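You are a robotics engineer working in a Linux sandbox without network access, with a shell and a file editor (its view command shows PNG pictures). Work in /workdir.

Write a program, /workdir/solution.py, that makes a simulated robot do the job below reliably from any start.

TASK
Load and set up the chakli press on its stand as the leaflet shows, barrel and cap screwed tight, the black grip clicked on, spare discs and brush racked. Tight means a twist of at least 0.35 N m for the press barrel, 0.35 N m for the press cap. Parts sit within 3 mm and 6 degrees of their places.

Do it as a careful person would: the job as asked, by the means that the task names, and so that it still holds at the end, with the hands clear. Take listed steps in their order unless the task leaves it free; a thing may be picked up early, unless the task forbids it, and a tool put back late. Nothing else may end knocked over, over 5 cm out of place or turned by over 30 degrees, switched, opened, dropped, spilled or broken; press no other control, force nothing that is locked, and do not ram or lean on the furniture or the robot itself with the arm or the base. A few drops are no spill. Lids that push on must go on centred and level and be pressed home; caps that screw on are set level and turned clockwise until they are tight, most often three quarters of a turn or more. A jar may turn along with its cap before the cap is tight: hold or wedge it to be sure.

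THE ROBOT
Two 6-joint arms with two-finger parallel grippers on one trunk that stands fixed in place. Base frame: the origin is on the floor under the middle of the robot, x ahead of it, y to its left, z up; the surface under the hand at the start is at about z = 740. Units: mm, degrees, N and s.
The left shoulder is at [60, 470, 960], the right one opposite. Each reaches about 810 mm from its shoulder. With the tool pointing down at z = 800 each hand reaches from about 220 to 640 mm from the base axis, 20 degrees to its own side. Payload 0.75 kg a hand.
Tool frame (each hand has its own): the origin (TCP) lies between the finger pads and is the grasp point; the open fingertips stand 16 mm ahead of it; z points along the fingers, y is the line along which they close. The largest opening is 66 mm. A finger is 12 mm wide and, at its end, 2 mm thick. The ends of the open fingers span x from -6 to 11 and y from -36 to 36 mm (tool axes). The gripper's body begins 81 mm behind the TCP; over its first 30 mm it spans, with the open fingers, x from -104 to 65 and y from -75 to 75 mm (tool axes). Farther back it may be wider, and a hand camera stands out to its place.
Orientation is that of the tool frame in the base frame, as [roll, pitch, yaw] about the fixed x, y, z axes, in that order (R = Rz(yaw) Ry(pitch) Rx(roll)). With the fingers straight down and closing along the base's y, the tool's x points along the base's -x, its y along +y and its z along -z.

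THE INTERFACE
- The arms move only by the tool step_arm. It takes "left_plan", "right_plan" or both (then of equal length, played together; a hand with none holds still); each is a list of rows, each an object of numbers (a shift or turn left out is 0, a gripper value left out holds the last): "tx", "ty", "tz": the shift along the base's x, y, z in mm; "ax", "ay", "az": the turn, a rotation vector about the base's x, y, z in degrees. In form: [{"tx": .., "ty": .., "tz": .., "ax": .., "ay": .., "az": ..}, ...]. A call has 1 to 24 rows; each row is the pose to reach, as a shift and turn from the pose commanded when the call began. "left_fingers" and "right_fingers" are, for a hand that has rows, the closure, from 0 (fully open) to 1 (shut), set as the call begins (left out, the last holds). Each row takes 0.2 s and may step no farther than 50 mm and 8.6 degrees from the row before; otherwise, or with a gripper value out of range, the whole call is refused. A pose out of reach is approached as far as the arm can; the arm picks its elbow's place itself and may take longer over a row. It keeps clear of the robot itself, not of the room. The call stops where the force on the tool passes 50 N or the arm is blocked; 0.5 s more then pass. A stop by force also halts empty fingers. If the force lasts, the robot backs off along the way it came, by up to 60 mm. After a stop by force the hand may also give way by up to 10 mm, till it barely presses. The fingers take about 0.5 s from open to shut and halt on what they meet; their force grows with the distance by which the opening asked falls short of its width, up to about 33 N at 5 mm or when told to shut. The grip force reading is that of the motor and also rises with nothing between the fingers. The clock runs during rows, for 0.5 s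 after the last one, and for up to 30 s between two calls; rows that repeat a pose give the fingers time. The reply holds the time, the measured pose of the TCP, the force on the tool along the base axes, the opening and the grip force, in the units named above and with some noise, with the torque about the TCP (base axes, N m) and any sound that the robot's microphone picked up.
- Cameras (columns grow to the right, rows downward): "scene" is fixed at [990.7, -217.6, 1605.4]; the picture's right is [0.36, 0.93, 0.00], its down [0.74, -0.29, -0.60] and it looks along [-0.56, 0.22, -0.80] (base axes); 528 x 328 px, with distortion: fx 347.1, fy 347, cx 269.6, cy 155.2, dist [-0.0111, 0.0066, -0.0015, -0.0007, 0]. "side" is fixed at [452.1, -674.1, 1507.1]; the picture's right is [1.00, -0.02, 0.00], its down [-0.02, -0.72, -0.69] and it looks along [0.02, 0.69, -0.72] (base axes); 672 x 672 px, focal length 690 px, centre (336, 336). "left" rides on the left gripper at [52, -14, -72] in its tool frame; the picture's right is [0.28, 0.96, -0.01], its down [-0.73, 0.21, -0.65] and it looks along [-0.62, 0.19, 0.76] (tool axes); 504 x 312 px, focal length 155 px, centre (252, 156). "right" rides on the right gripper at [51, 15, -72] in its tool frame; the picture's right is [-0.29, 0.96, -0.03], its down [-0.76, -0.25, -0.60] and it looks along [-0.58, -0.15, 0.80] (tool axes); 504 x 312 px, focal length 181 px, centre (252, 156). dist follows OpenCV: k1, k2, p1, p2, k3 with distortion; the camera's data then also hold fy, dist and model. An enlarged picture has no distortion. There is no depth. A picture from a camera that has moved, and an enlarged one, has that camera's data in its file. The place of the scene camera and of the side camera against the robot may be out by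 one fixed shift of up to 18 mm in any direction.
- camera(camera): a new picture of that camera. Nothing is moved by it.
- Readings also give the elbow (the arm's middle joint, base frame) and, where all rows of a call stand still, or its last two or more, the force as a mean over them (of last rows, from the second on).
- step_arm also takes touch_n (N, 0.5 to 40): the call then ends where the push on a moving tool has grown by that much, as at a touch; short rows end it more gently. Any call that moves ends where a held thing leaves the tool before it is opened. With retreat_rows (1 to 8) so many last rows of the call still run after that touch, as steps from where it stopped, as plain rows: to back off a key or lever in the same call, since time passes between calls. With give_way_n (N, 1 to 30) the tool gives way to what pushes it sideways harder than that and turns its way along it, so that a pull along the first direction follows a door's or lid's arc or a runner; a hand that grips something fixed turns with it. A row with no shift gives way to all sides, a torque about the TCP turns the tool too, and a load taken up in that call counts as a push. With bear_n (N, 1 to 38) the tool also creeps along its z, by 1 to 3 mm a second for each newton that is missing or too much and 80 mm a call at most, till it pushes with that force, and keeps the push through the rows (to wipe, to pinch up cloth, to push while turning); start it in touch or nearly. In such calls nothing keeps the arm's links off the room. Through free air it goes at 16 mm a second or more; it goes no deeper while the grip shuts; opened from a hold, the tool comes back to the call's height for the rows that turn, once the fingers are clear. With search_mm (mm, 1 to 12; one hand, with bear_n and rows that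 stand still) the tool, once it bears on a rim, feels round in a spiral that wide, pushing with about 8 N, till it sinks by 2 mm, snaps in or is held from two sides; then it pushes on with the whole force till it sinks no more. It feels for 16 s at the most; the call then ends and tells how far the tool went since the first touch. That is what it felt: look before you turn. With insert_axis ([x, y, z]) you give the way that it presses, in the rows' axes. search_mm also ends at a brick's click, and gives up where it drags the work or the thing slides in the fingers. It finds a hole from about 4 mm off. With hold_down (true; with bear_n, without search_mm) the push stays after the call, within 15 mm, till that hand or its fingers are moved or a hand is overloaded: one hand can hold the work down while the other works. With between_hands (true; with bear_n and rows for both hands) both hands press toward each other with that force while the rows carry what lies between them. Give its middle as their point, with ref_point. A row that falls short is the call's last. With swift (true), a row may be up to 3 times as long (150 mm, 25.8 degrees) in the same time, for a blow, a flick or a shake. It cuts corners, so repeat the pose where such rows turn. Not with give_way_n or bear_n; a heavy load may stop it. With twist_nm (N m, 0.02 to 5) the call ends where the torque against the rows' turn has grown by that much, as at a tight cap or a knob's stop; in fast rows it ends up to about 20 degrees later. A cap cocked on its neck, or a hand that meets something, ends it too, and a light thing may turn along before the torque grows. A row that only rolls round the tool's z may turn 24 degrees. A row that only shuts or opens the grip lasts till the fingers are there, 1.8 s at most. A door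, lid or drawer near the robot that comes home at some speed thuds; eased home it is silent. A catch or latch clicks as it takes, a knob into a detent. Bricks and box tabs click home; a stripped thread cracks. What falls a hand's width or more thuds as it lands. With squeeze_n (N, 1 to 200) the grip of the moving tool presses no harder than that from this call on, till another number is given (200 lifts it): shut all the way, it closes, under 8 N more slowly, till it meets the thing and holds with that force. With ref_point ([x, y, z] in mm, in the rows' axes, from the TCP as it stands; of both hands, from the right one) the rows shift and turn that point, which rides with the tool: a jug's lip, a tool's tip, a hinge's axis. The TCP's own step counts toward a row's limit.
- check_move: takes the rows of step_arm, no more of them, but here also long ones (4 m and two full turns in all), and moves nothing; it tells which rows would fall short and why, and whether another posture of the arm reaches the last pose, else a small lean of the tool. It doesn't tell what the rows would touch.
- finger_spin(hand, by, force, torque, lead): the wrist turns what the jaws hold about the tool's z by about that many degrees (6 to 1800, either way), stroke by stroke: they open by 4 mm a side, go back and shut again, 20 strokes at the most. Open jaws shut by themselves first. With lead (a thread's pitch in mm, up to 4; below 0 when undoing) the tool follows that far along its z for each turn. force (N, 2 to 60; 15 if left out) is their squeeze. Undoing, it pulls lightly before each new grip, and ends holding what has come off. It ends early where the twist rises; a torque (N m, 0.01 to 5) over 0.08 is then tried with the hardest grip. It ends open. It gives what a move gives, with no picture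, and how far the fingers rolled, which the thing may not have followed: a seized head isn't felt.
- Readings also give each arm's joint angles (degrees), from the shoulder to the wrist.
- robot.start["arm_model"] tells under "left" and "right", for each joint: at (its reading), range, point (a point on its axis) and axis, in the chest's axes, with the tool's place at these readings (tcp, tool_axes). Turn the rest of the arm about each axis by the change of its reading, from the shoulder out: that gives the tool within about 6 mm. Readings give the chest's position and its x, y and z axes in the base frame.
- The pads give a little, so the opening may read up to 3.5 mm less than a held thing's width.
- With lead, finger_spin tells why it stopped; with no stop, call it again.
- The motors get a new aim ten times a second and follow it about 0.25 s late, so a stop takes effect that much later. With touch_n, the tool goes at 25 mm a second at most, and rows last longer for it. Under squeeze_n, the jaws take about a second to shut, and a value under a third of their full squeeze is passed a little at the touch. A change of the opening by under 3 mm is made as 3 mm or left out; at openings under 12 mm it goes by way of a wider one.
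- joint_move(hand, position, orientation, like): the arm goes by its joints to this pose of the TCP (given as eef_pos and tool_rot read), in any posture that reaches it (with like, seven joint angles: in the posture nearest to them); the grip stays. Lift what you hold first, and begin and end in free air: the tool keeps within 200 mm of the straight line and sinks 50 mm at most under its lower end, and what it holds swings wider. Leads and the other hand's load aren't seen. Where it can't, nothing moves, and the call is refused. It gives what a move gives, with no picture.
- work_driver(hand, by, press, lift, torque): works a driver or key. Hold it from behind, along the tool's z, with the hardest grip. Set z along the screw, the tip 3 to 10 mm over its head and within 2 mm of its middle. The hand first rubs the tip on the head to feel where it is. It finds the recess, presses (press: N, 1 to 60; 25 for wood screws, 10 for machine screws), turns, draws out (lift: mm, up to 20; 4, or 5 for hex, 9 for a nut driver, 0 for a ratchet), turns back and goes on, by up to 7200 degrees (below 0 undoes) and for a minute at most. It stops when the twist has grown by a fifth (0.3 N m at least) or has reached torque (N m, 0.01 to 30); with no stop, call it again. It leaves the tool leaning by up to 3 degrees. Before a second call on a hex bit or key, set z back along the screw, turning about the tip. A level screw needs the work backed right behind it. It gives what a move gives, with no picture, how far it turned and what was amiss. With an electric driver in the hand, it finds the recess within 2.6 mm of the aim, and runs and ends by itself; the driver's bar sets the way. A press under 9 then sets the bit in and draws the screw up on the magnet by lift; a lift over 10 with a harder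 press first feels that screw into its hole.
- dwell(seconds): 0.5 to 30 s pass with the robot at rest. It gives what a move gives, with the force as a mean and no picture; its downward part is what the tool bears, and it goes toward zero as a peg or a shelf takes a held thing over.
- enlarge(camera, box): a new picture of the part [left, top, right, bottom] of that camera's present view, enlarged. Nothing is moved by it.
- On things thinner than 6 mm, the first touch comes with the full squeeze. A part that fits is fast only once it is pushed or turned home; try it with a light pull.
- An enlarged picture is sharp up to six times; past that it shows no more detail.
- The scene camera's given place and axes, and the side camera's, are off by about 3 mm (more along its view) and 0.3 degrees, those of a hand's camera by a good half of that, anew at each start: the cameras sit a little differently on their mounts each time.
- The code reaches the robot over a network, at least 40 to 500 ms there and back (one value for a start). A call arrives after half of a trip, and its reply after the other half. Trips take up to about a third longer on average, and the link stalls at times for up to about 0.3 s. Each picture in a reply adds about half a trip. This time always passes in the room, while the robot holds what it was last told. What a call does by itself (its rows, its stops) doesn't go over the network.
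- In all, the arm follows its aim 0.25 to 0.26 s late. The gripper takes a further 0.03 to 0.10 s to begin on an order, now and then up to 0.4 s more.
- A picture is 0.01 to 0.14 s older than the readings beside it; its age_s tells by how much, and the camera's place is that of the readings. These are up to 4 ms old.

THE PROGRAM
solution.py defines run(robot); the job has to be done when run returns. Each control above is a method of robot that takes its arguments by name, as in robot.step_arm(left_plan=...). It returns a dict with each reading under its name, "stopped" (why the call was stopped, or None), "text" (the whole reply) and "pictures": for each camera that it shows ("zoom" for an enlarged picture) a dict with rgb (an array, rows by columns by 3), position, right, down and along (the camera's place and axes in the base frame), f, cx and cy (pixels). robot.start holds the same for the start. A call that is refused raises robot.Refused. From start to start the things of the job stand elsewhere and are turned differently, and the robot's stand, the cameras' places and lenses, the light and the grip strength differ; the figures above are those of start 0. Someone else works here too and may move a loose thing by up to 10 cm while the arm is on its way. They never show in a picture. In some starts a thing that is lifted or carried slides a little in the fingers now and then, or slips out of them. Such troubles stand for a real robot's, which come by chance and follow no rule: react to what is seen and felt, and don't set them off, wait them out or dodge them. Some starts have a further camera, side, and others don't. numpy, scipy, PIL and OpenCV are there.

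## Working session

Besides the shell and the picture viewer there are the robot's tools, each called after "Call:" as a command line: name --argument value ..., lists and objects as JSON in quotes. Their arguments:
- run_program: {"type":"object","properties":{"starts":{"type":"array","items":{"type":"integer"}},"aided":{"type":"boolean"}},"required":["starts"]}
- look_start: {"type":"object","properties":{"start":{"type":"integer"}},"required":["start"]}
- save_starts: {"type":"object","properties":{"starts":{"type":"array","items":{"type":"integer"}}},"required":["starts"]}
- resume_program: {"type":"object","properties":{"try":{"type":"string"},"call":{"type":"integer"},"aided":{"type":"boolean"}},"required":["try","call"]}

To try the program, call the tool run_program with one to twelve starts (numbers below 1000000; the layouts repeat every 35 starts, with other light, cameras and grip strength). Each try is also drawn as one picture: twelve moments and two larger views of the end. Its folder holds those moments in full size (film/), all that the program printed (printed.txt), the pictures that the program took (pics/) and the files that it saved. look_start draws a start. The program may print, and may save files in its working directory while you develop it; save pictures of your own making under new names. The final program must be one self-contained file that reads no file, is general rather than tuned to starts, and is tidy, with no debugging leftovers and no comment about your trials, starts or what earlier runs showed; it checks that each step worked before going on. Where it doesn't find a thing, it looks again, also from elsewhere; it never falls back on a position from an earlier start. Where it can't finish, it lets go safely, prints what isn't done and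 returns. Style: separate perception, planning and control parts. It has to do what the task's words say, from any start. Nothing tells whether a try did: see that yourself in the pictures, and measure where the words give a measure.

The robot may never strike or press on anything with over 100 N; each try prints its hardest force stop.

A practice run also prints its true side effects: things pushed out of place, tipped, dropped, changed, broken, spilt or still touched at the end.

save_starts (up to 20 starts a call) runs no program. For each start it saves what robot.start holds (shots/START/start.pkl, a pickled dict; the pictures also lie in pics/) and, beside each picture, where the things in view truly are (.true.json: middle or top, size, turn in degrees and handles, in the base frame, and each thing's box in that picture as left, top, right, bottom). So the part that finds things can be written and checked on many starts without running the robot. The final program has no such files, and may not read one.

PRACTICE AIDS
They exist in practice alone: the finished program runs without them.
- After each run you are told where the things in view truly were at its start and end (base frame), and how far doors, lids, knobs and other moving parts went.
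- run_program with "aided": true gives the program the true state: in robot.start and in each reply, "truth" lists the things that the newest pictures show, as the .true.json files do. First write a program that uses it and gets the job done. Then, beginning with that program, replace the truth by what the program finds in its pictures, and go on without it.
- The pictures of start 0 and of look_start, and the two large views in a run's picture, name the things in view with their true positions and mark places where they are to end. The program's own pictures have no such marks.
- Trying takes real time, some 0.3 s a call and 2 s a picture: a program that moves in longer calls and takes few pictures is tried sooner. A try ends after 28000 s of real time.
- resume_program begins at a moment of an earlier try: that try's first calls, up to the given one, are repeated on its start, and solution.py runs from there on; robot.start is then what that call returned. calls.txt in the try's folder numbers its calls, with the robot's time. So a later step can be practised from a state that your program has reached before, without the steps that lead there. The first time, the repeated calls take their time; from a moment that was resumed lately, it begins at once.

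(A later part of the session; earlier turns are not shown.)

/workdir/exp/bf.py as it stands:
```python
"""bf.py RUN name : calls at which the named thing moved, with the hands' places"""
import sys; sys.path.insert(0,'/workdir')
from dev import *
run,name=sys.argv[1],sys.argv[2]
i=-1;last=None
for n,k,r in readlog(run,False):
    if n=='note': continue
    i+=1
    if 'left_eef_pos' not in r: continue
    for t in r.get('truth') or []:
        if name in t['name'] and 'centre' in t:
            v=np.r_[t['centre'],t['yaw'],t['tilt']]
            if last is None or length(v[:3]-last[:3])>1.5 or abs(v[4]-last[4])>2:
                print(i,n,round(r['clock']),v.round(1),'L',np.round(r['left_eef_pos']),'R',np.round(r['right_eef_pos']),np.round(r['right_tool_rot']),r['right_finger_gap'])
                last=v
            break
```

```bash
cd /workdir && ./rs 057 | tail -60 && ./lg 057_start225 | tail -120
```

```text
205: d0 d1 d0 d1 d0 d1 d1 d1 d1 rin2 sta0 bar1 dou0 dou1 plu0 win1 cap3 bla1 bru1
212: d1 d1 d1 d1 d1 d1 rin1 sta0 bar1 dou1 plu0 win1 cap3 bla1 bru1
224: d1 d1 d1 d1 d1 d1 rin1 sta0 bar1 dou1 plu0 win1 cap3 bla1 bru1
225: d1 d1 d1 d1 d1 d1 rin1 sta0 bar1 dou1 plu0 win1! cap4 bla0 bla1! bla1! bla1! bla1!
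227: d1 d1 d1 d1 d1 d1 rin2 sta0 bar1 dou1 plu0 win1 cap3 bla1 bru0 bru1
228: d1 d1 d1 d1 d1 d1 rin7 sta0 bar0 bar1 dou1 plu0 win1 cap3 bla1 bru0 bru0 bru0 bru0 bru0 bru0 bru0 bru0! bru0 bru0 bru0 bru0! bru0 bru0 bru1
229: d1 d1 d1 d1 d1 d1 rin1 sta0 bar1 dou1 plu0 win1 cap3 bla1 bru1
230: d0 d1 d1 d2 d1 d1 d1 rin1 sta0 bar1 dou1 plu0 win0! win1 cap3 bla1 bru1
231: d0 d1 d0 d1 d0 d1 d2 d1 d1 rin1 sta0 bar1 dou1 plu0 win1 cap3 bla1 bru1
232: d1 d1 d1 d1 d1 d1 rin1 sta0 bar1 dou1 plu0 win1 cap0 cap3 bla1 bru1
233: d1 d1 d1 d1 d1 d1 rin1 sta0 bar1 dou1 plu0! plu0 win1 cap3 bla1 bru1
234: d1 d1 d1 d1 d1 d1 rin1 sta0 bar1 dou1 plu0 win1 cap3 bla1 bru1
810 settle [0.47 -0.2 0.0 -0.0 -0.2 -0.1]
812 closed cap gap 57.4 of 58.09 [0.0 0.4 -0.9 -0.1 0.2 0.1]
816 stroke cap right 280 279.21 5
821 see stand 0.73 [119] [-0.2 -0.2 -0.0 0.0]
824 see cap 0.73 495 [0.4 -0.3 -1.2] [0.2 0.4 0.0]
826 see cap 0.74 505 [0.1 0.1 0.3] [0.0 0.4 0.0]
826 see cap 0.74 1002 [-0.2 -0.0 -0.5] [0.0 0.0 -0.]
827 settle [-0.19 0.3 1.1 -0.0 0.0 0.0]
829 closed cap gap 57.1 of 58.09 [-0.0 -0.2 -0.6 -0.0 -0.0 -0.0]
831 STOPPED step_arm stopped in row 18 (right hand): the torque grew by the amount asked; the commanded pose is now the measured one
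832 twist 1.47 0.2 15.2 -0.09
833 twist 1.97 0.4 10.8 -0.08
834 twist 2.46 0.5 11.0 -0.21
835 twist 2.97 0.5 11.7 -0.31
836 twist 3.81 0.5 15.6 -0.8
837 twist 4.27 0.5 16.5 -0.89
838 twist 4.99 0.5 12.0 -1.22
839 twist 5.4 0.64 9.0 -1.26
839 stroke cap right 280 68.28 -0.95
844 resync False [-1.28 -1.3 -3.2 -0.1 0.3 0.5]
846 see stand 0.77 [216] [-0.1 -1.3 -0.4 -0.0]
848 see stand 0.7 [234] [0.42 0.7 0.0 -0.0]
853 see cap 0.77 1085 [-0.0 0.7 0.1] [0.3 -0.1 -0.0]
853 see wing grip 0.72 727 [-0.4 0.5 0.6] [-2.5 0.6 -2.0]
853 SITS cap [-0.05 -29.4 78.0] [-0.0 0.5 0.5] 0.37
853 askew 1.11 2.0
855 see stand 0.8 [148] [-0.27 0.6 0.3 0.1]
858 see plunger 0.74 455 [0.1 -0.1 -1.8] [-0.4 0.6 -0.0]
858 STEP black grip 0.03 right [0. 0. 16.] [0. 0. -1.] False [-22. 37. 95. -0. 48. -1.]
860 see black grip 0.87 230 [-0.9 0.2 1.8] [0.1 -0.1 -0.0]
862 see black grip 0.01 217 [-1.7 -2.3 4.9] [-0.0 -0.0 -0.]
870 found black grip [557.16 -316.4 751.9] [0. 0. 1.] 0.8 11.35
874 see black grip 0.79 487 [0.3 -0.1 -0.5] [0.1 -0.2 -0.0]
874 STEP black grip 0.96 right [0. 0. 16.] [0. 0. -1.] False [-18. 48. 72. 0. 60. 52.]
876 see black grip 0.86 232 [-0.5 -0.4 0.8] [0.3 -0.0 -0.0]
878 see black grip 0.88 220 [-0.0 -0.2 -0.1] [0.5 0.1 -0.]
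878 see black grip 0.89 450 [-0.0 0.0 0.1] [-0.0 -0.0 -0.0]
879 settle [-0.2 -0.39 -0.0 0.0 -0.0 0.1]
881 closed black grip gap 42.3 of 43.57 [-0.4 -0.8 -0.1 0.0 -0.0 -0.1]
884 held black grip 0.79 220 42.3 [0.6 -0.0 0.1] [-0.1 -0.0 0.]
884 lookout [0. 0. 0.]
885 see stand 0.76 [169] [-0.0 -0.4 0.3 -0.1]
886 settle [-0.58 0.0 0.0 -0.0 0.0 0.1]
887 rim 0 3 [-0.03 -0.3 -3.7] [-0.0 0.1 0.0]
888 rim 0 6 [0.02 -0.5 -7.5] [-0.0 0.1 -0.2]
889 rim 0 9 [-0.39 -0.7 -10.0] [-0.1 0.2 0.0]
890 down 2 [-0.72 -0.4 -4.6 -0.4 0.1 0.1]
897 see stand 0.72 [266] [-0.3 0.0 -0.1 0.0]
900 see black grip 0.88 495 [0.6 0.6 0.7] [0.2 -0.2 -0.0]
900 SITS black grip [0.3 -29.22 125.5] [-0.0 0.0 -3.8] 0.2
900 SITS black grip [0.3 -29.22 125.5] [-0.0 0.0 -3.8] 0.2
900 MISHAP the black grip does not sit in its place
900 STEP black grip 0.04 right [0. 0. 16.] [0. 0. -1.] False [-47. 38. 62. 0. 81. 4.]
902 see black grip 0.84 230 [-0.0 -0.3 0.2] [0.1 -0.1 -0.]
904 see black grip 0.83 217 [-0.1 -0.3 0.1] [-0.1 -0.1 0.]
904 see black grip 0.85 447 [0.0 0.1 -0.0] [-0.0 -0.0 -0.]
905 settle [0.04 -0.0 0.1 -0.1 -0.0 -0.0]
907 closed black grip gap 41.7 of 43.57 [-0.0 -0.5 -0.2 0.1 0.0 -0.0]
910 held black grip 0.81 220 41.7 [0.0 -0.1 0.0] [0.1 -0.2 0.]
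910 lookout [0. 0. 0.]
911 see stand 0.78 [132] [0.4 -0.1 -0.2 -0.]
912 settle [-0.54 0.2 -2.7 -0.2 0.1 -0.0]
913 rim 0 3 [0.33 0.1 -2.1] [0.0 0.1 -0.0]
914 rim 0 6 [0.33 0.4 -7.8] [-0.1 0.0 0.2]
915 rim 0 9 [0.13 -0.0 -10.0] [-0.2 0.1 0.2]
916 down 2 [-0.31 0.1 -2.2 -0.0 -0.0 0.1]
923 see stand 0.71 [260] [-0.4 0.0 0.4 -0.]
926 see black grip 0.87 497 [0.3 0.2 -1.8] [-0.0 -0.1 -0.0]
926 SITS black grip [0.37 -28.9 125.3] [0.0 0.3 -4.0] 0.22
926 SITS black grip [0.37 -28.9 125.3] [0.0 0.3 -4.0] 0.22
926 MISHAP the black grip does not sit in its place
926 STEP black grip 0.04 right [0. 0. 16.] [0. 0. -1.] False [-47. 37. 62. 0. 80. 4.]
928 see black grip 0.84 230 [-0.2 -0.2 0.2] [-0.2 0.0 -0.]
930 see black grip 0.82 220 [-0.1 -0.2 -0.1] [0.1 0.0 -0.]
930 see black grip 0.85 450 [0.0 0.1 0.1] [-0.1 -0.0 -0.0]
931 settle [0.1 -0.44 1.1 -0.0 -0.1 0.0]
933 closed black grip gap 41.7 of 43.57 [0. -0.7 0.0 0.1 -0.1 -0.0]
936 held black grip 0.78 220 41.7 [0.1 -0.1 0.0] [0.2 -0.3 0.]
936 lookout [0. 0. 0.]
937 see stand 0.76 [138] [0.5 0.0 -0.4 0.0]
938 settle [-0.04 0.0 0.3 0.0 -0.3 -0.1]
939 rim 0 3 [0.04 -0.6 -3.3] [-0.0 -0.1 -0.0]
940 rim 0 6 [-0.13 -0.9 -7.4] [-0.1 -0.0 -0.1]
941 rim 0 9 [0.62 -0.1 -9.4] [-0. 0.1 -0.0]
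942 down 2 [-0.44 -0.7 -4.1 -0.2 0.1 -0.0]
949 see stand 0.71 [266] [-0.5 0.1 0.5 0.0]
952 see black grip 0.88 495 [0.3 0.3 0.1] [0.0 -0.2 -0.0]
952 SITS black grip [0.39 -29.7 125.4] [-0.0 -0.4 -3.9] 0.21
952 SITS black grip [0.39 -29.7 125.4] [-0.0 -0.4 -3.9] 0.21
952 MISHAP the black grip does not sit in its place
952 STEP black grip 0.04 right [0. 0. 16.] [0. 0. -1.] False [-47. 37. 62. 0. 81. 4.]
954 see black grip 0.85 232 [-0.1 -0.3 0.0] [0.0 -0.0 -0.]
956 see black grip 0.82 220 [-0.1 -0.1 -0.0] [0.2 -0.1 -0.0]
956 see black grip 0.85 450 [0.0 0.0 0.0] [-0.1 0.0 -0.0]
957 settle [0.13 -0.6 0.5 -0.1 -0.1 -0.0]
960 closed black grip gap 41.7 of 43.57 [0.5 -0.4 0.4 0.1 0.2 0.0]
963 held black grip 0.8 222 41.7 [0.07 -0.1 0.0] [0.2 -0.1 0.]
963 lookout [0. 0. 0.]
964 see stand 0.69 [157] [1.2 0.6 0.4 -0.0]
965 settle [0.02 -0.6 0.7 -0.0 -0.3 0.0]
966 rim 0 3 [-0.27 -1.0 -2.3] [-0.1 -0.2 0.1]
967 rim 0 6 [-0.52 0.1 -5.2] [-0.1 0.0 0.0]
968 rim 0 9 [-0.04 0.3 -9.7] [0.1 -0.0 0.0]
969 down 2 [0.49 0.8 2.0 0.2 -0.1 -0.]
971 SOUND heard: thud, thud
976 see stand 0.79 [134] [-0.9 0.0 -0.6 0.0]
979 see black grip 0.1 497 [-0.4 0.49 1.2] [-0.8 0.0 -0.0]
981 see stand 0.88 [79] [0.7 -0.0 -0.2 0.0]
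984 see black grip 0.11 495 [-0.6 0.2 0.2] [-0.6 -0.6 -0.0]
986 see stand 0.71 [285] [-0.9 -0.6 0.3 -0.0]
989 see black grip 0.1 490 [-0.64 -1.4 1.6] [0.0 0.8 -0.0]
991 see stand 0.76 [256] [-0.1 -0.1 0.0 -0.0]
994 see black grip 0.12 492 [-0.1 0.5 0.3] [-0.7 2.2 0.0]
1036 found black grip [714.86 91.1 745.7] [-0.2 -0.9 -0.] 0.5 1.78
1040 see black grip 0.65 477 [-0.4 -0.1 0.3] [-0.0 0. -0.0]
1040 SITS black grip [259.79 196.6 -9.9] [297.7 177.7 -157.1] 84.67
1040 SITS black grip [259.79 196.6 -9.9] [297.7 177.7 -157.1] 84.67
1040 SITS black grip [259.79 196.6 -9.9] [297.7 177.7 -157.1] 84.67
1040 MISHAP the black grip does not sit in its place
1041 END mem 253
```

```bash
cd /workdir; wc -l src/*
```

```text
   242 src/a_head.py
   210 src/b_models.py
   268 src/c_edges.py
   101 src/d_kinematics.py
   127 src/e_calibration.py
   339 src/f_scene.py
   388 src/g_planning.py
   219 src/h_control.py
   208 src/i_looking.py
   392 src/j_skills.py
   291 src/z_job.py
  2785 total
```

```bash
cd /workdir; ./lg 057_start225 540 815 | grep -v "see stand" | head -170; python exp/bf.py runs/057_start225 plunger | tail -50
```

```text
540 STOPPED step_arm stopped in row 3 (right hand): the torque grew by the amount asked; the commanded pose is now the measured one
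541 twist 2.43 0.3 23.9 -1.63
542 twist 4.02 0.5 21.4 -1.62
543 twist 4.26 0.8 24.4 -1.62
544 twist 4.45 0.8 22.8 -1.63
545 twist 4.71 0.9 23.1 -1.63
546 twist 4.91 0.8 23.1 -1.63
547 twist 5.05 0.8 24.2 -1.63
548 twist 5.31 0.9 24.2 -1.63
548 stroke barrel right 280 6.16 -0.07
552 resync False [-0.08 -0.9 -1.3 -0.2 0.4 0.3]
559 see barrel 0.69 1345 [-0.6 0.1 -0.2] [-0.1 0.5 -0.0]
559 SITS barrel [-0.43 -29.6 1.0] [0.0 0.5 -0.6] 0.52
559 STEP dough 1.91 left [0. 0. 48.] [-0.5 0. -0.8] False [27. 38. 91. -2. 81. -2.]
564 see dough 0.71 250 [-0.6 0.0 1.4] [-0.0 0.2 -0.0]
566 see dough 0.66 230 [0.1 -0.4 0.9] [-0.0 0.0 0.0]
566 see dough 0.7 480 [-0.06 0.2 -0.6] [-0.0 0.1 0.0]
567 settle [1.26 0.5 1.0 -0.0 -0.1 -0.1]
569 closed dough gap 31.9 of 37.34 [0.6 0.1 -0.2 0. 0.4 -0.0]
573 held dough 0.73 190 31.6 [0.5 0.2 0.6] [-0. 0.7 0.]
573 lookout [-26.79 -4.6 -32.9]
577 see barrel 0.71 230 [-0.1 -0.0 0.0] [0. 0. -0.]
579 settle [0.17 0.8 -2.1 -0.0 0.0 -0.0]
580 rim 0 3 [0.03 1.1 -5.4] [0.1 0.0 0.1]
581 settle [0.87 -0.1 -0.7 0.0 0.0 0.2]
583 settle [-0.2 1.65 -1.7 0.2 0.0 0.0]
585 settle [0.22 -0.9 0.2 -0.0 -0.1 0.0]
587 settle [0.84 -0.1 -0.0 -0.2 0.1 0.2]
589 settle [0.46 0.1 0.9 -0.0 0.1 0.1]
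603 see dough 0.9 420 [0.35 0.2 -1.2] [-0.1 -0.1 0.0]
603 SITS dough [0.61 -29.6 1.1] [0.6 0.3 0.1] 0.2
603 SITS dough [0.61 -29.6 1.1] [0.6 0.3 0.1] 0.2
605 see barrel 0.63 580 [1.7 0.1 -0.9] [-0.2 -2.1 -0.0]
607 see barrel 0.68 567 [-0.8 -0.2 0.8] [-0.1 -1.3 -0.0]
607 see barrel 0.65 1160 [0.8 0.1 -0.0] [-0.0 -0.8 -0.0]
608 settle [0.03 0.6 0.7 -0.0 -0.0 0.1]
610 closed barrel gap 48.2 of 49.27 [-0.0 -0.3 -0.0 -0.1 -0.0 -0.0]
612 STOPPED step_arm stopped in row 3 (right hand): the torque grew by the amount asked; the commanded pose is now the measured one
613 twist 0.97 0.5 19.9 -2.62
614 twist 1.07 0.7 21.4 -2.62
615 twist 1.22 0.7 21.3 -2.62
616 twist 1.36 0.8 22.1 -2.62
617 twist 1.5 0.83 23.1 -2.71
618 twist 1.66 0.8 22.7 -2.71
619 twist 1.81 0.8 22.3 -2.71
620 twist 1.89 0.8 23.0 -2.73
621 twist 2.05 0.8 22.7 -2.73
621 stroke barrel right 280 2.93 -0.47
625 resync False [-0.51 -0.5 -3.5 -0.5 0.4 0.7]
627 STEP plunger 1.94 left [0. 0. 62.] [0.5 0. -0.8] False [23. 49. 69. -33. 43. 64.]
633 see plunger 0.68 530 [0.2 0.4 0.6] [0.0 0.4 0.]
635 see plunger 0.68 525 [-0.2 -0.0 0.0] [0.0 0.4 0.0]
635 see plunger 0.69 1055 [0.1 0. -0.0] [-0.0 -0.0 0.0]
636 settle [0.34 0.8 0.1 0.1 0.2 0.0]
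639 closed plunger gap 9.2 of 10.27 [-2.1 -0.4 -1.1 -0.0 -0.3 0.0]
643 held plunger 0.38 317 6.2 [8.3 0.3 3.0] [-1.4 13.2 1.1]
643 lookout [24.59 -9.8 -33.5]
646 see barrel 0.71 227 [-0.1 -0.0 0.4] [0. 0. -0.]
647 resync True [-0.59 -1.7 10.2 -0.9 -0.4 -0.1]
649 settle [4.61 0.0 2.5 -0.5 -0.3 0.3]
651 settle [1.75 0.9 2.9 -0.2 -0.2 0.2]
653 settle [1.25 0.4 -0.7 -0.0 -0.0 0.1]
655 settle [0.21 0.0 1.8 -0.0 -0.1 0.0]
656 push 0 1.1 [-0.37 -0.4 27.9 0.1 0.1 0.0]
657 push -1.0 4.1 [0.43 -1.4 26.2 -0.2 -0.0 0.0]
658 push 1.62 2.7 [0.3 -1.1 24.7 -0.3 -0.1 0.0]
659 push 4.3 7.3 [-0.05 -0.8 18.2 -0.2 -0.0 -0.0]
660 push 3.99 9.4 [0.3 -1.5 16.3 -0.4 -0.2 -0.1]
661 push 6.44 10.7 [0.8 -1.3 11.1 -0.5 -0.1 0.0]
662 push 6.93 12.0 [0.5 -1.6 9.3 -0.6 -0.1 0.1]
663 push 9.43 12.9 [0.0 -1.6 3.2 -0.3 -0.1 -0.2]
664 push 9.39 13.8 [0.1 -1.5 -0.6 -0.4 -0.2 -0.1]
676 see plunger 0.5 777 [-0.31 1.8 -0.7] [0.6 0.4 -0.1]
676 SITS plunger [-0.36 -29.8 58.3] [-0.1 0.0 -0.9] 0.31
676 STEP wing grip 5.69 left [0. 0. 3.] [-0.4 0.3 -0.8] False [54. 45. 88. -29. 71. -35.]
681 see wing grip 0.64 745 [-0.6 -0.3 1.7] [-2.1 1.1 -0.6]
683 see wing grip 0.63 750 [0.0 -0.0 -1.4] [-0.9 -0.7 -0.1]
683 see wing grip 0.64 1495 [-0.0 0.0 0.7] [0.1 -0.1 0.0]
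684 settle [-1.19 -0.8 0.1 -0.1 0.2 0.1]
686 settle [-0.67 0.2 0.4 0.3 0.1 0.0]
688 closed wing grip gap 61.0 of 62.24 [0.3 -0.3 -1.0 0.2 0.2 0.0]
692 held wing grip 0.69 692 61.0 [-0.6 -0.1 0.9] [-1.0 0.7 -0.1]
692 lookout [-50.31 1.8 -60.9]
696 see barrel 0.65 367 [1.0 -1.3 -0.4] [-0. -0. 0.]
699 settle [0.04 0.6 -1.5 0.0 0.1 0.]
700 rim 0 3 [-0.06 1.2 -5.0] [0.1 0.1 0.1]
701 down 2 [-0.14 0.0 0.9 -0.3 0.2 0.5]
715 see wing grip 0.67 1052 [-0.4 0.7 -0.6] [-0.1 -0.4 0.6]
715 SITS wing grip [0.49 -30.4 71.1] [0.4 -0.5 -0.1] 1.25
715 SITS wing grip [0.49 -30.4 71.1] [0.4 -0.5 -0.1] 1.25
715 SITS plunger [-0.36 -29.8 58.3] [-0.1 0.0 -0.9] 0.31
720 see plunger 0.63 780 [-0.3 -0.5 -5.1] [0.0 -0.1 -0.0]
720 SITS plunger [-0.51 -30.3 53.3] [-0.5 -0.4 -6.1] 0.27
720 MISHAP the plunger does not sit in its place
720 SITS plunger [-0.51 -30.3 53.3] [-0.5 -0.4 -6.1] 0.27
723 see plunger 0.7 310 [0.24 0.5 -3.1] [-0.4 -0.1 -0.]
725 see plunger 0.71 400 [0.7 -0.2 2.2] [-0.2 0.0 0.]
725 see plunger 0.71 702 [-0.0 0.1 -0.3] [0. -0.0 0.0]
726 settle [-0.32 0.6 0.1 -0.1 0.1 -0.0]
728 closed plunger gap 5.9 of 7.16 [-0.8 -0.6 0.2 -0.1 -0.3 0.0]
738 see plunger 0.7 787 [0.71 0.9 -0.4] [-0.6 1.2 -0.1]
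738 SITS plunger [-0.27 -29.8 56.9] [0.7 0.7 -2.3] 1.45
738 STEP cap 2.63 left [0. 0. 10.] [-0.5 0. -0.8] False [19. 41. 100. -6. 71. -8.]
742 see cap 0.73 510 [0.4 -0.0 0.5] [0.4 -0.1 -0.0]
744 see cap 0.73 450 [-0. 0.2 0.0] [-0.0 0.3 0.0]
744 see cap 0.74 960 [-0. -0.1 0.0] [0.0 0.0 0.0]
745 settle [0.6 -0.35 0.1 -0.3 -0.1 0.0]
747 closed cap gap 57.1 of 58.09 [0.0 0.2 -0.5 0.1 -0.0 -0.1]
751 held cap 0.67 407 57.1 [0.2 0.0 0.2] [0.3 0.3 0.2]
751 lookout [-36.77 46.8 -52.0]
755 see barrel 0.62 317 [0.8 -0.5 -0.3] [-0. -0. 0.]
758 settle [-0.38 0.8 -2.3 0.3 0.0 -0.0]
759 rim 0 3 [0.19 1.4 -5.8] [0.3 0.1 -0.0]
760 rim 0 6 [0.17 1.3 -8.7] [0.2 0.2 0.2]
761 settle [0.74 1.3 -1.9 0.2 0.2 0.3]
763 settle [0.32 -0.0 -0.7 0.0 0.0 0.1]
764 rim 0 3 [0.28 0.6 -4.7] [0.1 0. 0.3]
765 rim 0 6 [-1.35 0.6 -9.7] [0.2 0.3 -0.0]
766 settle [-0.35 2. -2.0 0.4 0.3 0.1]
768 settle [0.21 0.6 -1.8 0.0 -0.0 -0.2]
769 rim 0 3 [0.83 0.0 0.9] [-0.2 -0.3 -0.1]
771 held cap 0.66 407 57.1 [0. -0.0 0.0] [0.0 -0.0 0.0]
772 settle [0.13 0.0 -1.8 0.3 -0.0 0.2]
773 rim 0 3 [-1.34 0.2 -5.4] [0.4 0.3 0.1]
774 down 2 [0.33 -1.9 4.3 -0.1 -0.6 -0.5]
786 see cap 0.77 1082 [-1.0 3.4 -1.0] [0.3 0.4 -0.0]
786 SITS cap [0.08 -29.0 80.5] [0.1 0.9 3.0] 0.3
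786 SITS cap [0.08 -29.0 80.5] [0.1 0.9 3.0] 0.3
790 see cap 0.76 500 [0.1 0.1 0.1] [-0.0 0.5 -0.0]
792 see cap 0.73 517 [-0.2 -0.3 -0.5] [0.1 0.3 -0.0]
792 see cap 0.75 1020 [0.2 0.1 0.5] [-0.0 0.0 -0.0]
793 settle [0.17 -0.7 -0.1 -0.0 0.0 0.1]
795 closed cap gap 57.1 of 58.09 [-0.0 0.6 -0.0 -0.0 -0.0 -0.1]
799 stroke cap right 280 279.35 5
807 see cap 0.76 497 [-0.0 -0.7 -0.4] [0.0 0.4 0.0]
809 see cap 0.75 502 [-0.9 -0.1 -1.3] [0.2 0.6 -0.0]
809 see cap 0.77 997 [0.3 0.0 0.5] [-0.0 -0.0 -0.0]
810 settle [0.47 -0.2 0.0 -0.0 -0.2 -0.1]
812 closed cap gap 57.4 of 58.09 [0.0 0.4 -0.9 -0.1 0.2 0.1]
0 start 0 [650. 292. 777.   4.   0.] L [348.  47. 984.] R [ 439. -362.  984.] [-180.   -1.  180.] 66.1
640 step_arm 1189 [650. 292. 784.  12.   0.] L [650. 293. 840.] R [ 336. -573. 1001.] [180.  -1. 160.] 65.5
641 step_arm 1192 [538.  32. 831. -37.   2.] L [540.  29. 888.] R [ 336. -573. 1001.] [180.  -1. 160.] 65.5
642 step_arm 1196 [412. -93. 887. -71.   3.] L [410. -97. 945.] R [ 336. -573. 1001.] [180.  -1. 160.] 65.5
644 step_arm 1198 [389. -75. 902. -72.  15.] L [382. -70. 959.] R [ 336. -573. 1001.] [180.  -1. 160.] 65.5
647 step_arm 1201 [409. -97. 897. -71.   2.] L [410. -99. 955.] R [ 336. -573. 1001.] [180.  -1. 160.] 65.5
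649 step_arm 1204 [416. -91. 875. -82.   4.] L [419. -95. 932.] R [ 336. -573. 1001.] [180.  -1. 160.] 65.5
652 step_arm 1208 [415. -91. 876. -84.   1.] L [415. -94. 933.] R [ 336. -573. 1001.] [180.  -1. 160.] 65.5
653 step_arm 1210 [415. -91. 871. -84.   1.] L [416. -94. 928.] R [ 336. -573. 1001.] [180.  -1. 160.] 65.5
654 step_arm 1211 [414. -91. 874. -84.   1.] L [415. -94. 932.] R [ 336. -573. 1001.] [180.  -1. 160.] 65.5
656 step_arm 1215 [414. -91. 866. -85.   0.] L [414. -95. 923.] R [ 336. -573. 1001.] [180.  -1. 160.] 65.5
657 step_arm 1216 [415. -92. 864. -85.   0.] L [415. -96. 922.] R [ 336. -573. 1001.] [180.  -1. 160.] 65.5
659 step_arm 1220 [414. -92. 858. -86.   0.] L [414. -96. 913.] R [ 336. -573. 1001.] [180.  -1. 160.] 65.5
660 step_arm 1222 [415. -92. 856. -87.   0.] L [415. -96. 912.] R [ 336. -573. 1001.] [180.  -1. 160.] 65.5
661 step_arm 1223 [415. -92. 853. -87.   0.] L [415. -96. 906.] R [ 336. -573. 1001.] [180.  -1. 160.] 65.5
663 step_arm 1227 [414. -91. 849. -88.   0.] L [415. -96. 898.] R [ 336. -573. 1001.] [180.  -1. 160.] 65.5
664 step_arm 1228 [413. -91. 847. -88.   0.] L [415. -96. 894.] R [ 336. -573. 1001.] [180.  -1. 160.] 65.5
665 step_arm 1230 [413. -89. 850. -87.   2.] L [415. -97. 897.] R [ 336. -573. 1001.] [180.  -1. 160.] 65.5
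666 step_arm 1231 [414. -91. 857. -87.   0.] L [415. -96. 897.] R [ 336. -573. 1001.] [180.  -1. 160.] 65.5
729 step_arm 1359 [414. -92. 864. -85.   0.] L [ 347.  570. 1002.] R [411. -97. 912.] [180.   2.  22.] 6.2
762 step_arm 1419 [415. -91. 863. -86.   2.] L [406. -85. 900.] R [ 336. -575. 1000.] [180.  -1. 160.] 27.2
774 step_arm 1438 [417. -94. 863. -85.   2.] L [407. -90. 862.] R [ 336. -575. 1000.] [180.  -1. 160.] 27.2
776 step_arm 1440 [414. -91. 862. -84.   1.] L [407. -90. 864.] R [ 336. -575. 1000.] [180.  -1. 160.] 27.2
890 step_arm 1668 [414. -92. 857. -87.   0.] L [ 347.  572. 1002.] R [416. -91. 913.] [ 180.   -2. -108.] 42.3
968 step_arm 1796 [414. -92. 853. -87.   0.] L [ 347.  572. 1002.] R [419. -91. 922.] [ 180.   -2. -128.] 41.7
969 step_arm 1798 [414. -92. 851. -87.   0.] L [ 347.  572. 1002.] R [419. -91. 920.] [ 180.   -1. -128.] 41.7
971 step_arm 1801 [414. -92. 857. -87.   0.] L [ 347.  572. 1002.] R [419. -91. 920.] [ 180.   -1. -128.] 63.8
```

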